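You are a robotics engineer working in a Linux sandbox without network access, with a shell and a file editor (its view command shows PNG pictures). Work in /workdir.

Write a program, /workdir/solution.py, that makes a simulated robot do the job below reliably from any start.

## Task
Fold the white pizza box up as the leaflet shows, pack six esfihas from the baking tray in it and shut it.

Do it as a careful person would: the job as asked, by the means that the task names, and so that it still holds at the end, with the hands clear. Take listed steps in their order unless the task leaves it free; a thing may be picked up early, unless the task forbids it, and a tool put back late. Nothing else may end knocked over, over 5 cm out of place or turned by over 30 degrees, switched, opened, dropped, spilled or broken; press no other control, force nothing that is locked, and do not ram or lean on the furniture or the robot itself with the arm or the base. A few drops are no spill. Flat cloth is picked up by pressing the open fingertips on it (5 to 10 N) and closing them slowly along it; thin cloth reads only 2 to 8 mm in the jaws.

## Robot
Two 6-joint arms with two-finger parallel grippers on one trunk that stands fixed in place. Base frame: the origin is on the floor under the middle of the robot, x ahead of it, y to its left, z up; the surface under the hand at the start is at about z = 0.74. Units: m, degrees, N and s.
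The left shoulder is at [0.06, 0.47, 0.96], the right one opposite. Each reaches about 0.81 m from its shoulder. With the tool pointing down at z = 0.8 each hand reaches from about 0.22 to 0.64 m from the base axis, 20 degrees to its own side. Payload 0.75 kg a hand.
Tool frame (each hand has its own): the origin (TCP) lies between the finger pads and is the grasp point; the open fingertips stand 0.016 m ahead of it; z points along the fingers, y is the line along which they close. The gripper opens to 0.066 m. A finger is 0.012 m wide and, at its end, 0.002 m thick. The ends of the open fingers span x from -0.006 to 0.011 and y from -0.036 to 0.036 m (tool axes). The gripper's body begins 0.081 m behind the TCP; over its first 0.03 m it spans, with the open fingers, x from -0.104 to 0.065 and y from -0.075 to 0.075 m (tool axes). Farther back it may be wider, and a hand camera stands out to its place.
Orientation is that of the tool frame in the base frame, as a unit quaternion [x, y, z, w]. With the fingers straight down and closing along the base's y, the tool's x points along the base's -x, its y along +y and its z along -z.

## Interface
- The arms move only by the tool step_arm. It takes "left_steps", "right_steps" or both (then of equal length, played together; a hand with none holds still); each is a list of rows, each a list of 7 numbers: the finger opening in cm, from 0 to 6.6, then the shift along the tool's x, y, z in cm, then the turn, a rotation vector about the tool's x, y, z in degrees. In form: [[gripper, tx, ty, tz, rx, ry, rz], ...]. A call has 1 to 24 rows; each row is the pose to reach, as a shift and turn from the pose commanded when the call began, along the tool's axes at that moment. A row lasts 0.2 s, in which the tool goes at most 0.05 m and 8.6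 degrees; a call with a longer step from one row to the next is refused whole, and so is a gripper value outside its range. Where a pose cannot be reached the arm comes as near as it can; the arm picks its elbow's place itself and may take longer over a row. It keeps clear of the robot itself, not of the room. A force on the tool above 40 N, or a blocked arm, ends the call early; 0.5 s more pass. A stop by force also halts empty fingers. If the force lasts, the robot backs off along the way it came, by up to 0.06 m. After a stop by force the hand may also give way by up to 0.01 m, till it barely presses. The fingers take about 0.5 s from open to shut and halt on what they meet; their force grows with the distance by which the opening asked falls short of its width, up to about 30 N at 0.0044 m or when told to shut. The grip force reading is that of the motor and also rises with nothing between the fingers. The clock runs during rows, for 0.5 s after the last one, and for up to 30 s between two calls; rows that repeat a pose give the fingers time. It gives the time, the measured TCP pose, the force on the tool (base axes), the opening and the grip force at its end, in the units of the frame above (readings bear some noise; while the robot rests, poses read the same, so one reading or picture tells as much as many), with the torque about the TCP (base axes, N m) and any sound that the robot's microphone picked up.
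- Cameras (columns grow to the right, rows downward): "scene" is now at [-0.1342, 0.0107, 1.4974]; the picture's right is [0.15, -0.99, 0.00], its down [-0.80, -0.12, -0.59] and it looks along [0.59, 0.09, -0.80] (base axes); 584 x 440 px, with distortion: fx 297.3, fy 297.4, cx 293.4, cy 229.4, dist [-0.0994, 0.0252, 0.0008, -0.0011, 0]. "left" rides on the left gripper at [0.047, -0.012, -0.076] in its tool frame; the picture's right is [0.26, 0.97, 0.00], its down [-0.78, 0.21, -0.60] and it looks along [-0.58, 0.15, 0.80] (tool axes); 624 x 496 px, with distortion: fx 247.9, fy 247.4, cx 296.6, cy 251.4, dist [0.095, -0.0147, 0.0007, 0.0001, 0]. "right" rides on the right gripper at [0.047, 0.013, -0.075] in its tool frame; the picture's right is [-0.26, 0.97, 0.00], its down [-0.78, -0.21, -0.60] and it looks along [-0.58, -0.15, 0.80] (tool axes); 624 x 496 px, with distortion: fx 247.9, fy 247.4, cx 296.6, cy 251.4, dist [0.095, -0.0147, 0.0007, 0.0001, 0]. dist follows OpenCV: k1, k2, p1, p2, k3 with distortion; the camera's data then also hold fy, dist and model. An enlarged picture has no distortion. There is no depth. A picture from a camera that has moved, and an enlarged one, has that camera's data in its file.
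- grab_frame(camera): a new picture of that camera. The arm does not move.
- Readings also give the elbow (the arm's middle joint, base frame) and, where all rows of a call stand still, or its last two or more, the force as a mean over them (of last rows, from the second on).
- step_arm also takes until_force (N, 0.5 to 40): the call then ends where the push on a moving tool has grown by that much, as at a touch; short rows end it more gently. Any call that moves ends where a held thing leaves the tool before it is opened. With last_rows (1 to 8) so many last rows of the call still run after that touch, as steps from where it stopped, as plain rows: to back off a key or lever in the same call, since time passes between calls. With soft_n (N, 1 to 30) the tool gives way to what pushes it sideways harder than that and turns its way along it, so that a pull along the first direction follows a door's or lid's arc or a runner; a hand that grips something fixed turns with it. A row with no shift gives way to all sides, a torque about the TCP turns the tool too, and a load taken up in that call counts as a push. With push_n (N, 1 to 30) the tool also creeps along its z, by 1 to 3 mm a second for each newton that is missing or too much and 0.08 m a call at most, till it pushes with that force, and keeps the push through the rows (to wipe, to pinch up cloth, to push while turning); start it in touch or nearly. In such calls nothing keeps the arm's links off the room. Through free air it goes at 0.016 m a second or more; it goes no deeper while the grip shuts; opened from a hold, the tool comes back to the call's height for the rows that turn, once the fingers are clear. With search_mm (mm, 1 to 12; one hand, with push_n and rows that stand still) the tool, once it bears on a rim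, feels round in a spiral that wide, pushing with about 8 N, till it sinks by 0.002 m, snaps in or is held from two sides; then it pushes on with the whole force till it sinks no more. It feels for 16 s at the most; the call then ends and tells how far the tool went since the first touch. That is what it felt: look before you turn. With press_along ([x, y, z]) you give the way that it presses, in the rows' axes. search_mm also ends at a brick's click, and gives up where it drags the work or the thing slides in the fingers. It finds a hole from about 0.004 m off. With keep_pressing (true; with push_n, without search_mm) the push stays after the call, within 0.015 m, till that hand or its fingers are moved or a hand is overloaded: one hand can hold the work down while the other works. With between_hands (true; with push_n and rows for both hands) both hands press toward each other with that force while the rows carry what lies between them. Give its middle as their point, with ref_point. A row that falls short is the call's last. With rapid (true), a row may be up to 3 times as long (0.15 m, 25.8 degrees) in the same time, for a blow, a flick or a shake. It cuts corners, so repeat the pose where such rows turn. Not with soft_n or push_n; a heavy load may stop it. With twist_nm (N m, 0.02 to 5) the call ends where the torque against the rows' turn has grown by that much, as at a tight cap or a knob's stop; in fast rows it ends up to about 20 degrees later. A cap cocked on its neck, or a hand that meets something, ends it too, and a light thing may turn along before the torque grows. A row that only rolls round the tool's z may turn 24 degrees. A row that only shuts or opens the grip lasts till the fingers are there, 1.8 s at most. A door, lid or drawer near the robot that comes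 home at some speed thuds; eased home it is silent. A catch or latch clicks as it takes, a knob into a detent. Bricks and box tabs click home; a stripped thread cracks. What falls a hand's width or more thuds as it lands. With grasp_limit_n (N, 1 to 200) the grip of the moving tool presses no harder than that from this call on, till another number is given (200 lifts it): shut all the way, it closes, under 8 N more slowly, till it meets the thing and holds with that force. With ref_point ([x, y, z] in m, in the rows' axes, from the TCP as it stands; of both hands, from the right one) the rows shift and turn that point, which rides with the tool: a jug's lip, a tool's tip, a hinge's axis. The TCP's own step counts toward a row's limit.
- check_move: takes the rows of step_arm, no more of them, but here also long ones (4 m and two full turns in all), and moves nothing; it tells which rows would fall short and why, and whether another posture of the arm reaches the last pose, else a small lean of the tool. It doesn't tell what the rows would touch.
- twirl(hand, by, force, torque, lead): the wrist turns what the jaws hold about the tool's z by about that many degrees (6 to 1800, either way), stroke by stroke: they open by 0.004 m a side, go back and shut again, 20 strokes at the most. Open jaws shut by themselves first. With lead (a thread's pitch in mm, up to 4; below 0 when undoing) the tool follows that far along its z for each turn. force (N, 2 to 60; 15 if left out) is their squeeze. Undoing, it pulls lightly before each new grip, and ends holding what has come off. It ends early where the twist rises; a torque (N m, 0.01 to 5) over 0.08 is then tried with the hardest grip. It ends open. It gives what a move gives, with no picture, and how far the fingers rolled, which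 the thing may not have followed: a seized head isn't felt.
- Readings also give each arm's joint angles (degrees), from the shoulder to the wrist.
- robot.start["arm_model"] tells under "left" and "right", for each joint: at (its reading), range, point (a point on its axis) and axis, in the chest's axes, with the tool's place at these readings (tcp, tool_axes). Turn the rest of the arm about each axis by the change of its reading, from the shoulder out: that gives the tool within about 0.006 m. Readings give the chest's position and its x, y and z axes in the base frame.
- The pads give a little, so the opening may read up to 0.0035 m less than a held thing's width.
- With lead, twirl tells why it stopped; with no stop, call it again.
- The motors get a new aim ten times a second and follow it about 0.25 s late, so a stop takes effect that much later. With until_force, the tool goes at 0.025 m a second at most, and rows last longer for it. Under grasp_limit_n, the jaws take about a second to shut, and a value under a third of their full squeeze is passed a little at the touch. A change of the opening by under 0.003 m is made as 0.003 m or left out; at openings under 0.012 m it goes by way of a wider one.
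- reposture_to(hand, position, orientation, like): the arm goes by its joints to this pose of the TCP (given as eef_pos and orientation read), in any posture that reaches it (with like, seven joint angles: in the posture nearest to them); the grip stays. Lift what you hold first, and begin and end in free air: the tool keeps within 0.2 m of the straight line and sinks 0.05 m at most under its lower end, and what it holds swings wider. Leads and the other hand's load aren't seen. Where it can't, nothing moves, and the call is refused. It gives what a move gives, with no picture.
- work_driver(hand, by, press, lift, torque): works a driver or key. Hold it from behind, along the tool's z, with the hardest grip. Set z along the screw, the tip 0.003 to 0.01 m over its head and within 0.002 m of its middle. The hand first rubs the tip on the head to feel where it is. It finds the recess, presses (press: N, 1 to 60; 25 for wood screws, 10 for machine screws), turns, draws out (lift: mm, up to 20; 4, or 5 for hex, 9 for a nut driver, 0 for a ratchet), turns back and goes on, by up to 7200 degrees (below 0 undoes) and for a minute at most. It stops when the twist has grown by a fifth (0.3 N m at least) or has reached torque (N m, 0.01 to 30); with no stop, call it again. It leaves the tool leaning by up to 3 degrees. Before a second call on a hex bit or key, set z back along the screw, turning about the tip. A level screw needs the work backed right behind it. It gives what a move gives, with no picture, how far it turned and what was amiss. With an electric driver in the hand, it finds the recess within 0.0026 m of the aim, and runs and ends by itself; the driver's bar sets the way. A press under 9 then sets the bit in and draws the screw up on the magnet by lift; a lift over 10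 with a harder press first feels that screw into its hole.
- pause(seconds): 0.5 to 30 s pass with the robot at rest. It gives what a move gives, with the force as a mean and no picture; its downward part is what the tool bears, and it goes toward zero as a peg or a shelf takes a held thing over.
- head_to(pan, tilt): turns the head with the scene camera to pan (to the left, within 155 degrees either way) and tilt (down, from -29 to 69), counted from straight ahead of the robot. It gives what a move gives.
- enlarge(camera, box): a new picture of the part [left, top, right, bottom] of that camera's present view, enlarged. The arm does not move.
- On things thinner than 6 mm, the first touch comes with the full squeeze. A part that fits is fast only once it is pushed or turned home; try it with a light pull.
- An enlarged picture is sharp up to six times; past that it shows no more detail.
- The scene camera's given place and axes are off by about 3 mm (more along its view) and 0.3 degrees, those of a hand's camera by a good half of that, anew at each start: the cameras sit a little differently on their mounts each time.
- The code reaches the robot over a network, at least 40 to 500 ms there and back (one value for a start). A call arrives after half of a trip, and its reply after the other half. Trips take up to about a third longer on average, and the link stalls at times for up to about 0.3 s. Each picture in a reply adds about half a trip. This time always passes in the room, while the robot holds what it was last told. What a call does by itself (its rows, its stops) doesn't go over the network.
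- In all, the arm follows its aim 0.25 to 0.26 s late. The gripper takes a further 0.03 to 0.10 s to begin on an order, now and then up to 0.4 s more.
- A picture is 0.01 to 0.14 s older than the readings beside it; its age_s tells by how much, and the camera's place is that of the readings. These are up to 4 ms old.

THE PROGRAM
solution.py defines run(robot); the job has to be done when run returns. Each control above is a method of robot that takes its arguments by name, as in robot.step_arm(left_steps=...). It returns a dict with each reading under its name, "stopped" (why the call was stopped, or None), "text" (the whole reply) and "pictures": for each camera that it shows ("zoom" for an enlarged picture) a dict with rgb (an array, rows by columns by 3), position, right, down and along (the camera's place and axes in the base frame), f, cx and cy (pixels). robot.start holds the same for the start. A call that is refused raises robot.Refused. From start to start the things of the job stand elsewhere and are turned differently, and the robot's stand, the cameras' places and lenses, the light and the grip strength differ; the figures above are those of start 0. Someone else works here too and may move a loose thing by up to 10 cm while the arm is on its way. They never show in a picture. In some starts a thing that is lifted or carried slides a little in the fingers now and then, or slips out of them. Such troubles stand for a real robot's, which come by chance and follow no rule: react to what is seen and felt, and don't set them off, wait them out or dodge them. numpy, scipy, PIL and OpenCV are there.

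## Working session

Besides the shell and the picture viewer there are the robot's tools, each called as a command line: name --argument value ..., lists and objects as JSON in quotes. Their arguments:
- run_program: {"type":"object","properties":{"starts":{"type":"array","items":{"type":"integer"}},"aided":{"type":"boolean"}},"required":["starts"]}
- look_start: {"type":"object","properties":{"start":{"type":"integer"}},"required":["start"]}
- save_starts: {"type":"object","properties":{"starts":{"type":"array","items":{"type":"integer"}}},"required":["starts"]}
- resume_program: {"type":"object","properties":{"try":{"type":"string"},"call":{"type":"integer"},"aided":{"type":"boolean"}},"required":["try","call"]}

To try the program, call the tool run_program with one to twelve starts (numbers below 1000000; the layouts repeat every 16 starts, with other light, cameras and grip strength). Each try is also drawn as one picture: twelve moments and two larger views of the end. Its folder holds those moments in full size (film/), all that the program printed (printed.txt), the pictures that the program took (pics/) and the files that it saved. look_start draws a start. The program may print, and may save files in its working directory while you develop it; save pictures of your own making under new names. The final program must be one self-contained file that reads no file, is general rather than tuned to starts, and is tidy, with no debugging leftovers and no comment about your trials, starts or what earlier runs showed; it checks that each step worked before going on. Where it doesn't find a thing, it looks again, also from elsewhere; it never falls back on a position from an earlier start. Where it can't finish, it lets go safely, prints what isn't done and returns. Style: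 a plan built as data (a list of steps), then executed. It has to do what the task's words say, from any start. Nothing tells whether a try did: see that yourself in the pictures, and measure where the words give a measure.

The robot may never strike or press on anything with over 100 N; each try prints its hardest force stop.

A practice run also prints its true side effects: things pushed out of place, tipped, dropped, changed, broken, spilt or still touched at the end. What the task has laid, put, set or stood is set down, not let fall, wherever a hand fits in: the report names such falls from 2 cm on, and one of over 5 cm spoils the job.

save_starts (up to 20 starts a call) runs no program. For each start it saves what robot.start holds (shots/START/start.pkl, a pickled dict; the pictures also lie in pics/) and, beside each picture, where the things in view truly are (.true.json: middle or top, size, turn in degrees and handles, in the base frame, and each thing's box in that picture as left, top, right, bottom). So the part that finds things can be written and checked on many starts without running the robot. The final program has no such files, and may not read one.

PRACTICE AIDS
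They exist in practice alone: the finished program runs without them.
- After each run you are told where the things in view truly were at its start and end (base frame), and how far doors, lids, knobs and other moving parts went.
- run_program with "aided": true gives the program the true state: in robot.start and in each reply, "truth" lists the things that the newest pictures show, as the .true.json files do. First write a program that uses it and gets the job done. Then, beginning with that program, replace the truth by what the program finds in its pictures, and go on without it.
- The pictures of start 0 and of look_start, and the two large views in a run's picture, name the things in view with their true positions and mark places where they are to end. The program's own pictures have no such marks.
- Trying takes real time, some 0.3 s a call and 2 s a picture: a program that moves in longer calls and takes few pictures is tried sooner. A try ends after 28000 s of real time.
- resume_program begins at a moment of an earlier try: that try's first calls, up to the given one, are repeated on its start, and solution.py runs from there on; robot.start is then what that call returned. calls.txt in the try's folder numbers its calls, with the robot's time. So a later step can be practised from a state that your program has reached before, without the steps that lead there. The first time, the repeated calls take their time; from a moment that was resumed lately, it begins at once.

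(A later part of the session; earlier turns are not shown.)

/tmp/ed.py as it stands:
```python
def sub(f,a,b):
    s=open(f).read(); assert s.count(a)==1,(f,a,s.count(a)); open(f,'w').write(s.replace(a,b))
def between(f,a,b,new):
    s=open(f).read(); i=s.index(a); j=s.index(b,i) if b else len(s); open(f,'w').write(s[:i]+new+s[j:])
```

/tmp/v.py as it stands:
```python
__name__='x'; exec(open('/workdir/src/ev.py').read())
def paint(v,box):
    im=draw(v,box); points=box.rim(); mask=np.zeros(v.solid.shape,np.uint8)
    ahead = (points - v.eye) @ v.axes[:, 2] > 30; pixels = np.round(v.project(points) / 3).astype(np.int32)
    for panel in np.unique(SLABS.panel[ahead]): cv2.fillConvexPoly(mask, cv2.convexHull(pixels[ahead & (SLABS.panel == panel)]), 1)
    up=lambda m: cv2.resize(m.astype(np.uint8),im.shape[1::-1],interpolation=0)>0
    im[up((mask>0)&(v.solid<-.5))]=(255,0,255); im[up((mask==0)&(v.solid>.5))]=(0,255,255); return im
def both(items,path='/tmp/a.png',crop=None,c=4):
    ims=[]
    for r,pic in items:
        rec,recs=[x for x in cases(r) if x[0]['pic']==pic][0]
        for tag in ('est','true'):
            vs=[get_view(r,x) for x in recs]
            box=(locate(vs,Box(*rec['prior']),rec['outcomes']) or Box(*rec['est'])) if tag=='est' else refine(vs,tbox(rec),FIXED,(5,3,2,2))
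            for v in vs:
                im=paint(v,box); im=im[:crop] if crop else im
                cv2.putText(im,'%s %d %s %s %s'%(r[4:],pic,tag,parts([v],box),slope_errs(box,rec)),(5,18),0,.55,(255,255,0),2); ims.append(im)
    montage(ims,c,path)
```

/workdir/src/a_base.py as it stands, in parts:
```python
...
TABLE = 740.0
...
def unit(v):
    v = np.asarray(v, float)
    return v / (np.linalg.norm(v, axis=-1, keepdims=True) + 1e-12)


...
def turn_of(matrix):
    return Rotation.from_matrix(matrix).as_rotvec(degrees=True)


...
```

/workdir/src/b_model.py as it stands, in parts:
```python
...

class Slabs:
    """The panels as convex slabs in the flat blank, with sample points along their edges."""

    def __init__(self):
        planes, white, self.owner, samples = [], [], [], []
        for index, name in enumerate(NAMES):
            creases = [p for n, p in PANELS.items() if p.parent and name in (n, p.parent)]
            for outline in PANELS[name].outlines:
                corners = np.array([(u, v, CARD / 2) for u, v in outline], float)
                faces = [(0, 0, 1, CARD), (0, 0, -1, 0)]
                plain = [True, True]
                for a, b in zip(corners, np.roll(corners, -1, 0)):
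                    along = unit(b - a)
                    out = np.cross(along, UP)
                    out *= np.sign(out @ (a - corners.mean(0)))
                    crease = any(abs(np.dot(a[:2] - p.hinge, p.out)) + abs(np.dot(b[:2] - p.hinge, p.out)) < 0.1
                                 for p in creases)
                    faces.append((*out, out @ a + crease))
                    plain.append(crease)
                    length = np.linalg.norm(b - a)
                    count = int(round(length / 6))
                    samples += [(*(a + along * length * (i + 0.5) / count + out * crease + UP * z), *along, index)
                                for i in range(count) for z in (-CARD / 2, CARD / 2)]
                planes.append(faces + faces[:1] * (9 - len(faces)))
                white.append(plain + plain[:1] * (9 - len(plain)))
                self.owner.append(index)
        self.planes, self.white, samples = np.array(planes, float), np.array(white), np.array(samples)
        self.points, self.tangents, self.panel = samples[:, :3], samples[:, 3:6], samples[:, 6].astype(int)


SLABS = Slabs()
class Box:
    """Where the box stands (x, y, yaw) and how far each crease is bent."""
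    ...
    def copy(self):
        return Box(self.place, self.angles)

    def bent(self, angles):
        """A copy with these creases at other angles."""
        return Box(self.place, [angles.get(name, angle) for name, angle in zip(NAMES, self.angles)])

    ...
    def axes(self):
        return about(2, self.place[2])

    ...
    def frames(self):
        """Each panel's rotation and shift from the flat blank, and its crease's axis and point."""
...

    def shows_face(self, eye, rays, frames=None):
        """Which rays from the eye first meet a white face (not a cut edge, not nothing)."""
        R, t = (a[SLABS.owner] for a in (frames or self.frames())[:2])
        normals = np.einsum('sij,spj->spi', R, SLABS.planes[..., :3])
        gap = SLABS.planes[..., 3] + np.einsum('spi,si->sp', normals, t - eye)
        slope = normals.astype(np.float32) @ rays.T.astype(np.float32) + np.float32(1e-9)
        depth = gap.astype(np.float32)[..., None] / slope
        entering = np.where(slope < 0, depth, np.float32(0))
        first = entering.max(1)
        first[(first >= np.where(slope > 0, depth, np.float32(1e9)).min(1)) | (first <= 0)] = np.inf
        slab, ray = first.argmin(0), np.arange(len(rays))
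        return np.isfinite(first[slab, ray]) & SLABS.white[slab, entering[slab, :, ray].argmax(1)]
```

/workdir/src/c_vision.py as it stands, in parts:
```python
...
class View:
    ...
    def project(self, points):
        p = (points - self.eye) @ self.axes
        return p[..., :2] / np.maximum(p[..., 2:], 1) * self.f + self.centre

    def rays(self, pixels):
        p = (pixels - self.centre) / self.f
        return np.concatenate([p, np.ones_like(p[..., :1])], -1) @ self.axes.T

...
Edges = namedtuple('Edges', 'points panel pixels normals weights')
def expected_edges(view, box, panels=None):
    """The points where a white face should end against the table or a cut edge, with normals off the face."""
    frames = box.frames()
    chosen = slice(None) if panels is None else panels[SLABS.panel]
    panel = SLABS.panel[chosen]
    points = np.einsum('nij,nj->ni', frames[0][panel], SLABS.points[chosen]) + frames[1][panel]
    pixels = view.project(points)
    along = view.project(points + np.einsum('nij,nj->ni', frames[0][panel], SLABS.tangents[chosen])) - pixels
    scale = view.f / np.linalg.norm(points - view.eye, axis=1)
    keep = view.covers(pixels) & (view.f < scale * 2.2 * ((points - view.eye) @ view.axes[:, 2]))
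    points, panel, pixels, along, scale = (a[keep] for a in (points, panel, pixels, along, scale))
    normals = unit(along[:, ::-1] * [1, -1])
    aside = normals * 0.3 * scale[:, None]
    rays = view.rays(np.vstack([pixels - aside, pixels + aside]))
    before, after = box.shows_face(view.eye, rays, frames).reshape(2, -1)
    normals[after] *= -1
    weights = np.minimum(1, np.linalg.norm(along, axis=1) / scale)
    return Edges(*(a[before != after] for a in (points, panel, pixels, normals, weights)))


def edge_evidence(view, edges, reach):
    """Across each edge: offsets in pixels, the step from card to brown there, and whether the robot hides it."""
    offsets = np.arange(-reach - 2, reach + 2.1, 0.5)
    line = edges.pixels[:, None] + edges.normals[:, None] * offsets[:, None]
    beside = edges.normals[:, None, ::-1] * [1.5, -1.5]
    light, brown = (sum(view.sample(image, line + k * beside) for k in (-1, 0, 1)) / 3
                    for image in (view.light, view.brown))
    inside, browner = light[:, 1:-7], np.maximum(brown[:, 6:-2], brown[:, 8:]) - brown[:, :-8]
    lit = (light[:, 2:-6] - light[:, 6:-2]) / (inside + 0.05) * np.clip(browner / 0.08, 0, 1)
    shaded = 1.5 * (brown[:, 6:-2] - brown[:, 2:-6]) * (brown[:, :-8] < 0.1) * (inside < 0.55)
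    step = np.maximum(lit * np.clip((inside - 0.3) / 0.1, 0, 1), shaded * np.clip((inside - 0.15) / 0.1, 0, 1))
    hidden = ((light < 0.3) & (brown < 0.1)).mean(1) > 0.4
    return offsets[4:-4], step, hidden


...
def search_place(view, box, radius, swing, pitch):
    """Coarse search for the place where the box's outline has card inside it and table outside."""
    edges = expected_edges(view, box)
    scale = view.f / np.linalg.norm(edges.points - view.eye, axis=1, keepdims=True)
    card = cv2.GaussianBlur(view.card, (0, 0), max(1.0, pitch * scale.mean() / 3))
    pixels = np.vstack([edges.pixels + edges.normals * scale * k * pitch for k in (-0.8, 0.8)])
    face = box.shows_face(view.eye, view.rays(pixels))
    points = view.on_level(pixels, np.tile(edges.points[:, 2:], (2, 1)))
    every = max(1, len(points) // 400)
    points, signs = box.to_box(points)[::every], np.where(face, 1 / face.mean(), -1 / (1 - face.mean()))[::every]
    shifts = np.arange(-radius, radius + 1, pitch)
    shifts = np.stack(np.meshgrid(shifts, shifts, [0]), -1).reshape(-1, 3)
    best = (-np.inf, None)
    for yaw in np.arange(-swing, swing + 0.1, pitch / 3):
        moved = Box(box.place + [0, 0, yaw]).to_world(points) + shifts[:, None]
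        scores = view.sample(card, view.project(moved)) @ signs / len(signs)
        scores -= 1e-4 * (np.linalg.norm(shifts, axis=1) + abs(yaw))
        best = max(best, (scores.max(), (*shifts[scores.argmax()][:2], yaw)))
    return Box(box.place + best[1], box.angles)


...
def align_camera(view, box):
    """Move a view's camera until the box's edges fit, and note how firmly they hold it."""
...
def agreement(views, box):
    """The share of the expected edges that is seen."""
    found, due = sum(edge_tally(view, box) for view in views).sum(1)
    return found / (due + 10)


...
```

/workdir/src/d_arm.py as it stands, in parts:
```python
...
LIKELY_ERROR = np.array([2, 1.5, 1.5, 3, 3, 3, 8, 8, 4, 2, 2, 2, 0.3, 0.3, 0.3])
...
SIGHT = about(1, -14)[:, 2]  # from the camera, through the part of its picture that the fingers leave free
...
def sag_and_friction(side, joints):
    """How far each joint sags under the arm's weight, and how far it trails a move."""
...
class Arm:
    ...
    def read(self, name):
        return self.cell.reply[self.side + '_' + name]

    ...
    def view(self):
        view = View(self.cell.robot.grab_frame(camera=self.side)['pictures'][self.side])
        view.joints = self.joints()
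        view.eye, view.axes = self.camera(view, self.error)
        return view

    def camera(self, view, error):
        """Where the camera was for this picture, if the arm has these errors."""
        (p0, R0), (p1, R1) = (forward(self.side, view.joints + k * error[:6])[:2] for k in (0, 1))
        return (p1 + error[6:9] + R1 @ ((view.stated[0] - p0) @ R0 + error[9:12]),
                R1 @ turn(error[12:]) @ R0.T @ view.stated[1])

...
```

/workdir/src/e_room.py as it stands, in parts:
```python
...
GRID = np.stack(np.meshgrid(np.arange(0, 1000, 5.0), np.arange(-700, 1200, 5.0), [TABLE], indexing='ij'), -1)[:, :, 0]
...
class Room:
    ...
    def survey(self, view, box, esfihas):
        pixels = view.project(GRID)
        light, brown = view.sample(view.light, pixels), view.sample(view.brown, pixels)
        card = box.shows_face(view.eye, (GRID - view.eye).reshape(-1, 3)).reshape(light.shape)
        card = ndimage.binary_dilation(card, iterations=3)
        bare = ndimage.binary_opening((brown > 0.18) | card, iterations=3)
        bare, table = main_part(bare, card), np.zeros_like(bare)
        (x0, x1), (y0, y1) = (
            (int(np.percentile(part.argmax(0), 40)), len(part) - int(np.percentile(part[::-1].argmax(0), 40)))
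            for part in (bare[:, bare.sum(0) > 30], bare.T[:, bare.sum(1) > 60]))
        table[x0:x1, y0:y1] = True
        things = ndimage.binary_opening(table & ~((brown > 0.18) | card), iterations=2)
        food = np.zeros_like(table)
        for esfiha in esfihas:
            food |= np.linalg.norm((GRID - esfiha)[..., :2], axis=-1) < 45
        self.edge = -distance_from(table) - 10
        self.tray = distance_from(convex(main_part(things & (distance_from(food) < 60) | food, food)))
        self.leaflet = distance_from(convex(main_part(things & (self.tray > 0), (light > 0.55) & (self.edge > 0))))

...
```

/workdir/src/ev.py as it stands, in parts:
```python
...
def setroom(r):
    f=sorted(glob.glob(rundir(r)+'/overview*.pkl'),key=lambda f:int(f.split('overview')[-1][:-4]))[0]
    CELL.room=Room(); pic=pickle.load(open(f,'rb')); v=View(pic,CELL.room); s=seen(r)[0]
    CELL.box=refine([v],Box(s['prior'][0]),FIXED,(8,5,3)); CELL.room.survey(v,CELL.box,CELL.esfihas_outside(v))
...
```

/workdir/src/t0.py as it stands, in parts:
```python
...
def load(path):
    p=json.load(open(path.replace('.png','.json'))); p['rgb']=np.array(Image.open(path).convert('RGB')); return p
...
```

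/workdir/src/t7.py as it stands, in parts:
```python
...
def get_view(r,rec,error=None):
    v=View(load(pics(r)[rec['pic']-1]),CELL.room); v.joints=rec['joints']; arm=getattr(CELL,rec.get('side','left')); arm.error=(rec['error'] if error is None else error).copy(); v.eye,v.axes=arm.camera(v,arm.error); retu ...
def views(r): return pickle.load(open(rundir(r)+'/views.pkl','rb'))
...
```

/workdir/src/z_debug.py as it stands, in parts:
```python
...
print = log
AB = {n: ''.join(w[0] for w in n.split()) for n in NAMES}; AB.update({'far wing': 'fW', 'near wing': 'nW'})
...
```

View /tmp/a.png

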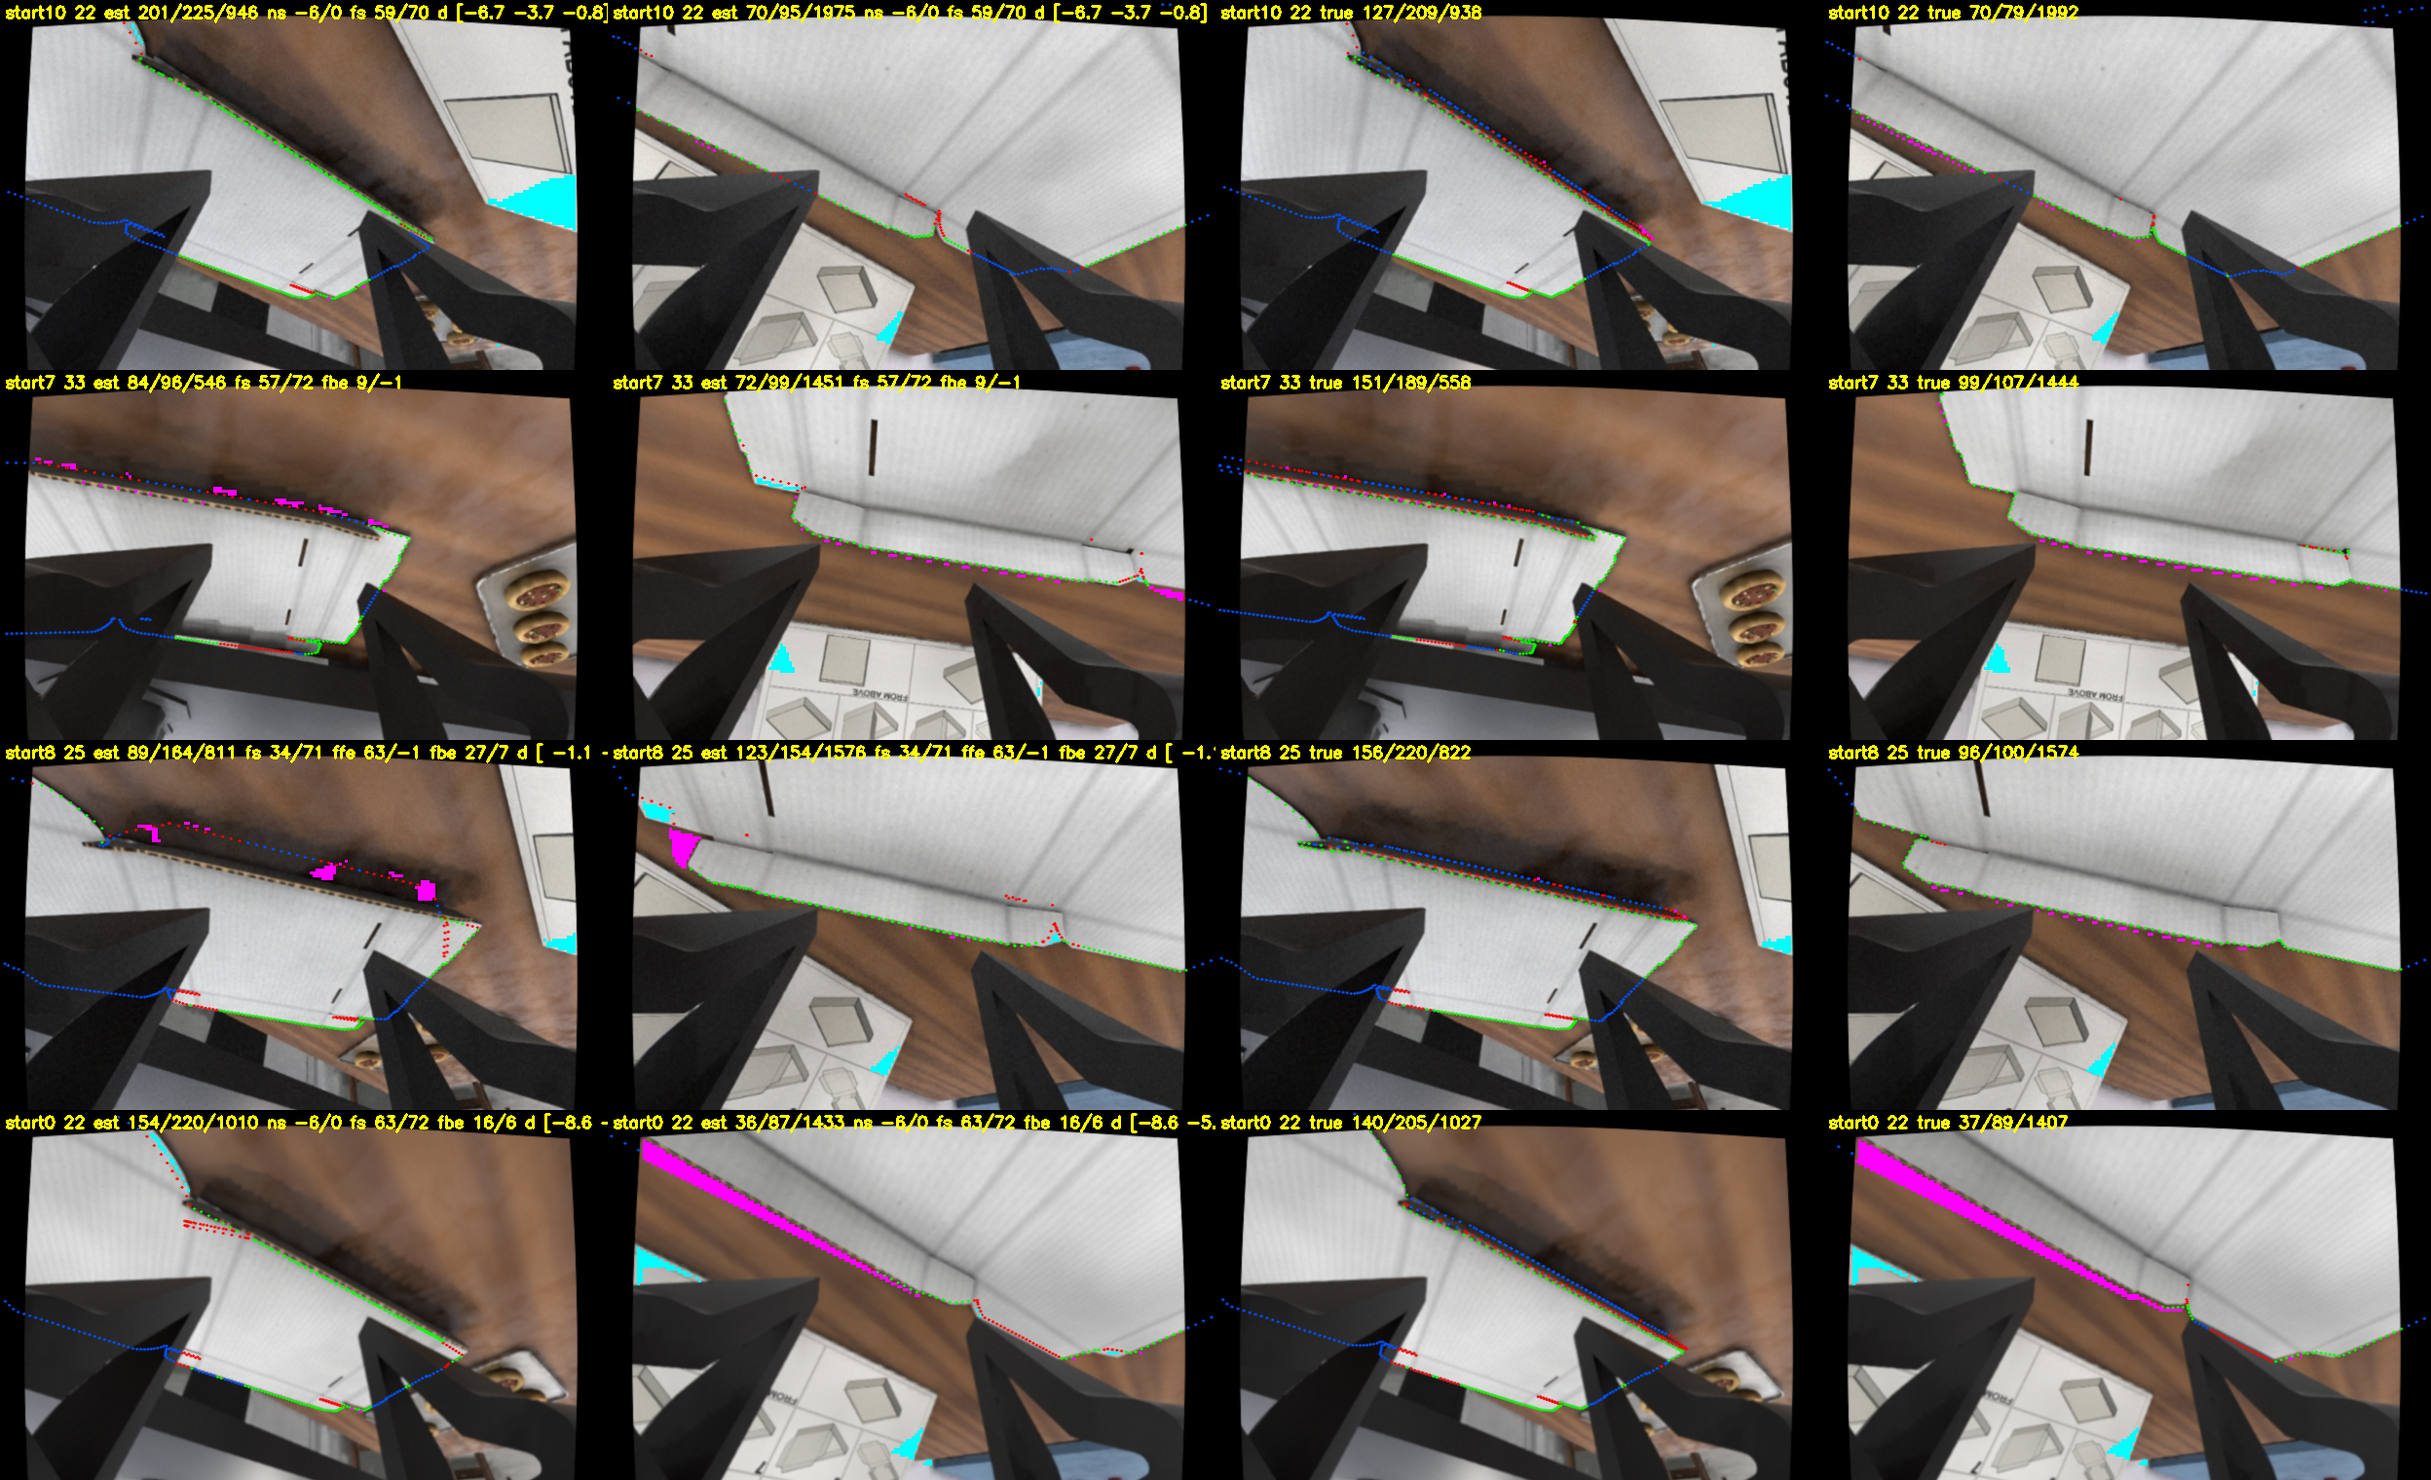

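```bash
cd /workdir/src; python - <<'EOF'
exec(open('/tmp/ed.py').read())
f='/workdir/src/b_model.py'
between(f,"    def shows_face",None,'''    def shows(self, eye, rays, frames=None):
        """What these rays from the eye first meet: a white face, a face turned down and dark, or neither."""
        R, t = (a[SLABS.owner] for a in (frames or self.frames())[:2])
        normals = np.einsum('sij,spj->spi', R, SLABS.planes[..., :3])
        gap = SLABS.planes[..., 3] + np.einsum('spi,si->sp', normals, t - eye)
        slope = normals.astype(np.float32) @ rays.T.astype(np.float32) + np.float32(1e-9)
        depth = gap.astype(np.float32)[..., None] / slope
        entering = np.where(slope < 0, depth, np.float32(0))
        first = entering.max(1)
        first[(first >= np.where(slope > 0, depth, np.float32(1e9)).min(1)) | (first <= 0)] = np.inf
        slab, ray = first.argmin(0), np.arange(len(rays))
        plane = entering[slab, :, ray].argmax(1)
        face = np.isfinite(first[slab, ray]) & SLABS.white[slab, plane]
        return np.where(face, np.where(normals[slab, plane, 2] > -0.22, WHITE, DARK), BROWN)


''')
sub(f,"class Slabs:","BROWN, WHITE, DARK = range(3)  # the table and cut edges are brown\n\n\nclass Slabs:")
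f='/workdir/src/c_vision.py'
between(f,"    aside = normals * 0.3","def edge_evidence",'''    aside = normals * 0.3 * scale[:, None]
    before, after = box.shows(view.eye, view.rays(np.vstack([pixels - aside, pixels + aside])), frames).reshape(2, -1)
    normals[after == WHITE] *= -1
    keep = before + after == WHITE + BROWN
    # A face seen edge on is too thin to be told from its neighbours.
    for inset in (1.5, 3.5):
        keep[keep] = box.shows(view.eye, view.rays(pixels[keep] - inset * normals[keep]), frames) == WHITE
    weights = np.minimum(1, np.linalg.norm(along, axis=1) / scale)
    return Edges(*(a[keep] for a in (points, panel, pixels, normals, weights)))


''')
sub(f,"face = box.shows_face(view.eye, view.rays(pixels))","face = box.shows(view.eye, view.rays(pixels)) != BROWN")
sub('/workdir/src/e_room.py',"box.shows_face(view.eye, (GRID - view.eye).reshape(-1, 3)).reshape(light.shape)","box.shows(view.eye, (GRID - view.eye).reshape(-1, 3)).reshape(light.shape) != BROWN")
EOF
cat > /tmp/v4.py <<'EOF'
exec(open('/tmp/v.py').read())
R=[]
for s in map(int,sys.argv[1:]):
    r='105_start%d'%s; setroom(r); out=[]
    for rec in views(r):
        if rec['side']!='left' or rec['true'][0] is None or rec['pic']<11 or 'base' not in rec['true'][2] or len(rec['true'][2])<13: continue
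        v=get_view(r,rec); b=Box(rec['true'][0],rec['angles']).bent(rec['true'][1]); e0,a0=v.eye.copy(),v.axes.copy()
        try:
            e=expected_edges(v,b); ok=align_camera(v,b)
        except Exception as x: continue
        if not ok or agreement([v],b)<.7: continue
        sh=(v.project(e.points)-e.pixels); dist=np.linalg.norm(e.points-v.eye,axis=1); near=dist<np.percentile(dist,50)
        out.append(dict(s=s,pic=rec['pic'],joints=rec['joints'],stated=v.stated,eye=v.eye,axes=v.axes,firm=v.firmness,err=rec['error'],mm=np.median(np.linalg.norm(sh,axis=1)[near]*dist[near]/v.f),rot=turn_of(v.axes@a0.T),sh=v.eye-e0,place=b.place,cal=None))
    print(s,len(out),'shift mm pct',np.percentile([o['mm'] for o in out],[10,50,90,100]),'worst',[(o['pic'],round(o['mm'],1),np.round(o['joints']).astype(int).tolist()) for o in sorted(out,key=lambda o:-o['mm'])[:2]]); R+=out
pickle.dump(R,open('/tmp/cam%s.pkl'%sys.argv[1],'wb'))
EOF
OMP_NUM_THREADS=1 python /tmp/v4.py 0 2 3 10 > /tmp/o1 & OMP_NUM_THREADS=1 python /tmp/v4.py 4 7 8 14; wait; cat /tmp/o1
```

```text
Traceback (most recent call last):
  File "/tmp/v4.py", line 14, in <module>
    print(s,len(out),'shift mm pct',np.percentile([o['mm'] for o in out],[10,50,90,100]),'worst',[(o['pic'],round(o['mm'],1),np.round(o['joints']).astype(int).tolist()) for o in sorted(out,key=lambda o:-o['mm'])[:2]]); R+=out
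                                    ~~~~~~~~~~~~~^^^^^^^^^^^^^^^^^^^^^^^^^^^^^^^^^^^^^^^
IndexError: index -1 is out of bounds for axis 0 with size 0
Traceback (most recent call last):
  File "/tmp/v4.py", line 14, in <module>
    print(s,len(out),'shift mm pct',np.percentile([o['mm'] for o in out],[10,50,90,100]),'worst',[(o['pic'],round(o['mm'],1),np.round(o['joints']).astype(int).tolist()) for o in sorted(out,key=lambda o:-o['mm'])[:2]]); R+=out
                                    ~~~~~~~~~~~~~^^^^^^^^^^^^^^^^^^^^^^^^^^^^^^^^^^^^^^^
IndexError: index -1 is out of bounds for axis 0 with size 0
```

```bash
cd /workdir/src; cat > /tmp/v5.py <<'EOF'
exec(open('/tmp/v.py').read())
r='105_start0'; setroom(r)
for rec in views(r)[12:20]:
    print(rec['pic'],sorted(AB[n] for n in rec['true'][2]))
v=get_view(r,rec); b=Box(rec['true'][0],rec['angles']).bent(rec['true'][1]); print(align_camera(v,b),agreement([v],b))
EOF
python /tmp/v5.py
```

```text
14 ['b', 'bw', 'fW', 'fbe', 'ffe', 'fs', 'l', 'nbe']
15 ['b', 'bw', 'f', 'fW', 'fbe', 'fs', 'l', 'nbe']
16 ['b', 'bw', 'fW', 'fbe', 'fs', 'l', 'nW', 'nbe', 'ns']
17 ['b', 'bw', 'fW', 'fbe', 'ffe', 'fs', 'fw', 'l']
18 ['b', 'bw', 'fW', 'fbe', 'ffe', 'fs', 'fw', 'l']
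19 ['b', 'bw', 'fW', 'fbe', 'ffe', 'fs', 'fw', 'l', 'ns']
20 ['b', 'bw', 'fW', 'fbe', 'ffe', 'fs', 'fw', 'l']
21 ['b', 'bw', 'fW', 'fbe', 'ffe', 'fs', 'fw', 'l']
True 0.7760588436644223
```

```bash
cd /workdir/src; sed -i 's/ or len(rec\[.true.\]\[2\])<13//' /tmp/v4.py; OMP_NUM_THREADS=1 python /tmp/v4.py 0 2 3 10 > /tmp/o1 & OMP_NUM_THREADS=1 python /tmp/v4.py 4 7 8 14; wait; cat /tmp/o1; grep -h MEASURED ../runs/105_*/log.txt | cut -c1-170
```

```text
4 101 shift mm pct [1.4 3.  5.9 8.5] worst [(13, np.float64(8.5), [-44, 37, 85, -152, -88, 39]), (121, np.float64(8.2), [-26, 13, 107, -165, -68, 60])]
7 125 shift mm pct [1.1 2.2 3.6 6.1] worst [(106, np.float64(6.1), [-31, 30, 80, -8, 82, 149]), (101, np.float64(5.6), [-38, 0, 126, 12, 64, -136])]
8 115 shift mm pct [1.  2.3 5.6 6.5] worst [(118, np.float64(6.5), [-28, 47, 66, -17, 98, 67]), (103, np.float64(6.4), [-27, 48, 66, -17, 98, 67])]
14 35 shift mm pct [2.  2.4 4.  5. ] worst [(19, np.float64(5.0), [29, 50, 56, -1, 79, -56]), (22, np.float64(4.6), [29, 49, 57, -1, 78, -57])]
0 114 shift mm pct [1.6 2.9 5.9 7.3] worst [(133, np.float64(7.3), [-41, 30, 77, 4, 72, 51]), (121, np.float64(7.2), [-41, 30, 77, 4, 72, 51])]
2 113 shift mm pct [1.2 2.3 4.3 6.1] worst [(99, np.float64(6.1), [-43, 7, 117, -167, -44, 126]), (98, np.float64(5.9), [-28, 33, 75, -9, 86, 153])]
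3 102 shift mm pct [1.4 2.6 4.5 8.5] worst [(105, np.float64(8.5), [-45, 14, 106, -165, -49, 124]), (47, np.float64(8.5), [-45, -1, 127, 19, 51, -88])]
10 34 shift mm pct [0.7 1.7 3.2 4.1] worst [(13, np.float64(4.1), [23, 34, 73, 163, -80, -63]), (28, np.float64(3.8), [37, 21, 94, -7, 66, -52])]
MEASURED left [ 0.3 -0.4  0.1 -0.2  4.1 -2.5 17.5  3.  -1.4 -3.   1.2  1.7  0.1  0.3  0. ] box [396.3 103.1  16.5] [394. 101.  17.]
MEASURED left [-1.  -0.4  0.8  2.6  1.8 -0.5 11.6 -5.6  2.5  0.4 -0.1  2.3 -0.  -0.   0. ] box [443.  239.6  13.7] [441. 245.  13.]
MEASURED left [-1.6 -0.4  0.8  4.3 -0.2 -1.4 -0.5 -1.2  0.6 -1.  -1.   3.3 -0.1 -0.3  0. ] box [421.5 344.8 -16.3] [425. 347. -17.]
MEASURED left [-0.5  0.3  0.3  1.7 -1.3  0.1  1.4  2.   3.4 -1.9  0.2  0.4 -0.1  0.3  0. ] box [309.1 136.5  -6.6] [306. 135.  -6.]
MEASURED right [ 0.4  0.  -0.4 -1.7 -0.7  2.9 -5.   2.8 -3.6  3.7  0.3 -1.3 -0.3 -0.2  0. ] box [348.7  82.3 -15.2] [348.1  83.5 -15.6]
MEASURED left [-0.  -0.   0.1 -0.7 -0.   1.8  1.7 -8.3  1.2 -1.8 -0.2  3.1 -0.1  0.1 -0. ] box [369.6 187.6   2.2] [367. 194.   2.]
MEASURED right [ 1.3 -0.2  0.3 -3.8  1.2  2.4  9.1 -3.7 -5.6  2.   0.9 -1.7 -0.  -0.5  0. ] box [338.5  38.3  -4.6] [338.6  38.6  -4.8]
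MEASURED left [-0.  -0.4  0.5 -0.4  0.1 -1.9 -0.6 -1.5 -1.8 -2.1  0.6  2.8 -0.1  0.3  0. ] box [321.4 257.8   1.1] [323. 258.   1.]
MEASURED left [-0.6 -0.4  0.3  0.7  0.6  0.7  0.4 -1.7 -0.9  0.5  0.   1.  -0.   0.2 -0. ] box [378.1 379.8  -2.1] [380. 380.  -2.]
MEASURED right [ 0.2 -0.4  0.6 -1.   1.8 -1.9  7.   4.5 -4.2  0.8  0.7 -0.1 -0.1 -0.2 -0. ] box [327.1 202.1  -0.3] [328.1 200.8  -0.1]
MEASURED left [-0.   0.  -0.1  0.8  0.9 -2.   1.   0.5  0.3 -2.7  0.8  5.9  0.1 -0.   0. ] box [401.5 291.3  18.1] [404. 293.  18.]
```

```bash
cd /workdir/src; cat > /tmp/v6.py <<'EOF'
exec(open('/tmp/v.py').read())
from types import SimpleNamespace as NS
R=pickle.load(open('/tmp/cam0.pkl','rb'))+pickle.load(open('/tmp/cam4.pkl','rb'))
arm=CELL.left
def run(s,extra):
    V=[NS(**o) for o in R if o['s']==s]
    for v in V:
        v.load=sag_and_friction('left',v.joints)[0]/np.array([1,.155,.145,.5,.8,1])
        ray=v.axes@SIGHT if 0 else unit(v.axes@np.array([0,-.3,1])); v.target=v.eye+ray*(TABLE-v.eye[2])/ray[2]
    def cam(v,x):
        e=x[:15].copy()
        if 'load' in extra: e[1:5]+=x[15:19]*v.load[1:5]
        if 'scale' in extra: e[:6]+=x[19:25]*v.joints/100
        return arm.camera(v,e)
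    def miss(x): return np.array([v.firm@np.r_[(c:=cam(v,x))[0]-v.eye,turn_of(c[1]@v.axes.T)] for v in V])
    def mm(x):
        out=[]
        for v in V:
            e,a=cam(v,x); p=e+a@v.axes.T@(v.target-v.eye); d=p-v.target; r=unit(v.target-v.eye); out.append(np.linalg.norm(d-r*(d@r)))
        return np.percentile(out,[50,90,100])
    sp=np.r_[LIKELY_ERROR,np.ones(4),np.ones(6)*2]; x0=np.r_[V[0].err,np.zeros(10)]
    x=least_squares(lambda x:np.r_[miss(x).ravel(),x/sp],x0,x_scale=sp,ftol=1e-3,loss='soft_l1',max_nfev=6).x
    print(s,extra,'before',mm(x0),'after',mm(x),'\n     ',np.round(x[:15]-x0[:15],1).tolist(),np.round(x[15:],2).tolist() if extra else '')
for s in map(int,sys.argv[1:]):
    for extra in ((),('load','scale')): run(s,extra)
EOF
OMP_NUM_THREADS=1 python /tmp/v6.py 0 2 3 > /tmp/o1 & OMP_NUM_THREADS=1 python /tmp/v6.py 4 7 8; wait; cat /tmp/o1
```

```text
4 () before [3.1 5.4 8.7] after [1.3 2.8 5.6] 
      [0.1, -0.1, 0.2, -0.5, 0.1, -1.9, 0.2, -0.9, -2.4, -0.3, 0.2, 1.1, -0.1, 0.1, 0.0] 
4 ('load', 'scale') before [3.1 5.4 8.7] after [2.1 3.5 6.8] 
      [0.2, 0.1, 0.0, -0.4, 0.1, -1.7, 0.2, 0.6, -0.5, -0.1, 0.0, 0.2, -0.0, 0.0, 0.0] [-0.01, 0.04, -0.0, 0.0, -0.25, -0.08, -0.01, 0.06, -0.3, -0.05]
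7 () before [1.7 3.3 4.6] after [1.4 2.5 4.3] 
      [0.3, 0.3, -0.2, 0.1, -0.0, -0.0, 0.2, 2.1, 2.5, 1.7, -0.0, 0.5, 0.0, -0.1, -0.0] 
7 ('load', 'scale') before [1.7 3.3 4.6] after [1.2 2.4 4.4] 
      [0.3, 0.8, 0.3, 0.0, -0.0, -0.0, -0.0, 1.9, 3.6, 1.9, 0.0, 0.5, 0.1, -0.1, -0.0] [-0.07, 0.09, 0.68, -0.15, -0.26, 0.07, -0.63, -0.01, -0.4, -0.02]
8 () before [1.9 5.1 6.6] after [1.  2.4 3.4] 
      [-0.5, 0.4, -0.3, 0.0, 0.0, -0.0, -2.6, -2.9, 2.5, 1.1, -0.9, 0.6, -0.0, 0.0, -0.0] 
8 ('load', 'scale') before [1.9 5.1 6.6] after [0.9 2.  3.5] 
      [-0.5, 0.7, 0.3, 0.0, 0.0, -0.0, -1.6, -3.4, 1.8, 0.9, -0.8, -0.7, -0.0, 0.0, -0.0] [-0.08, 0.13, -0.17, -0.32, 0.16, 0.48, -0.57, 0.04, -0.42, 0.14]
0 () before [2.3 4.7 7. ] after [1.8 3.4 7. ] 
      [-0.0, 0.2, -0.1, 0.0, -0.0, -0.4, -0.5, -0.1, 3.5, 2.2, -0.6, 1.8, 0.0, -0.1, 0.0] 
0 ('load', 'scale') before [2.3 4.7 7. ] after [1.6 3.2 6.6] 
      [0.0, 0.2, -0.2, -0.0, -0.0, -0.4, -2.8, -0.1, 0.5, 1.6, -0.4, -0.4, 0.0, 0.0, 0.0] [0.03, -0.09, 0.11, 0.0, -0.65, -0.14, -0.02, -0.03, 0.31, -0.03]
2 () before [1.7 3.4 5.5] after [1.5 2.5 4.5] 
      [0.5, -0.4, 0.2, -0.3, 0.0, 0.1, 1.2, 1.7, -0.7, 1.2, -0.1, 1.2, 0.0, -0.3, -0.0] 
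2 ('load', 'scale') before [1.7 3.4 5.5] after [1.4 2.4 4.4] 
      [0.5, -0.1, 0.4, -0.3, 0.0, 0.1, 1.2, 1.4, -1.2, 1.2, -0.1, 0.4, 0.0, -0.3, -0.0] [-0.09, 0.12, -0.01, -0.39, -0.11, 0.82, -0.32, 0.02, -0.3, -0.01]
3 () before [2.4 4.4 6.1] after [1.3 2.8 7.5] 
      [0.2, 0.2, -0.3, -0.1, 0.0, 0.2, 0.3, 1.0, 1.2, 1.4, 0.2, 0.8, -0.1, -0.1, -0.0] 
3 ('load', 'scale') before [2.4 4.4 6.1] after [1.3 2.9 7.7] 
      [0.2, -0.8, 0.7, -0.1, 0.0, 0.2, 1.9, 0.7, 1.0, 1.3, 0.2, 1.2, -0.1, -0.1, -0.0] [0.15, -0.12, 0.42, 0.04, 0.33, -1.36, -0.23, 0.01, -0.12, 0.04]
```

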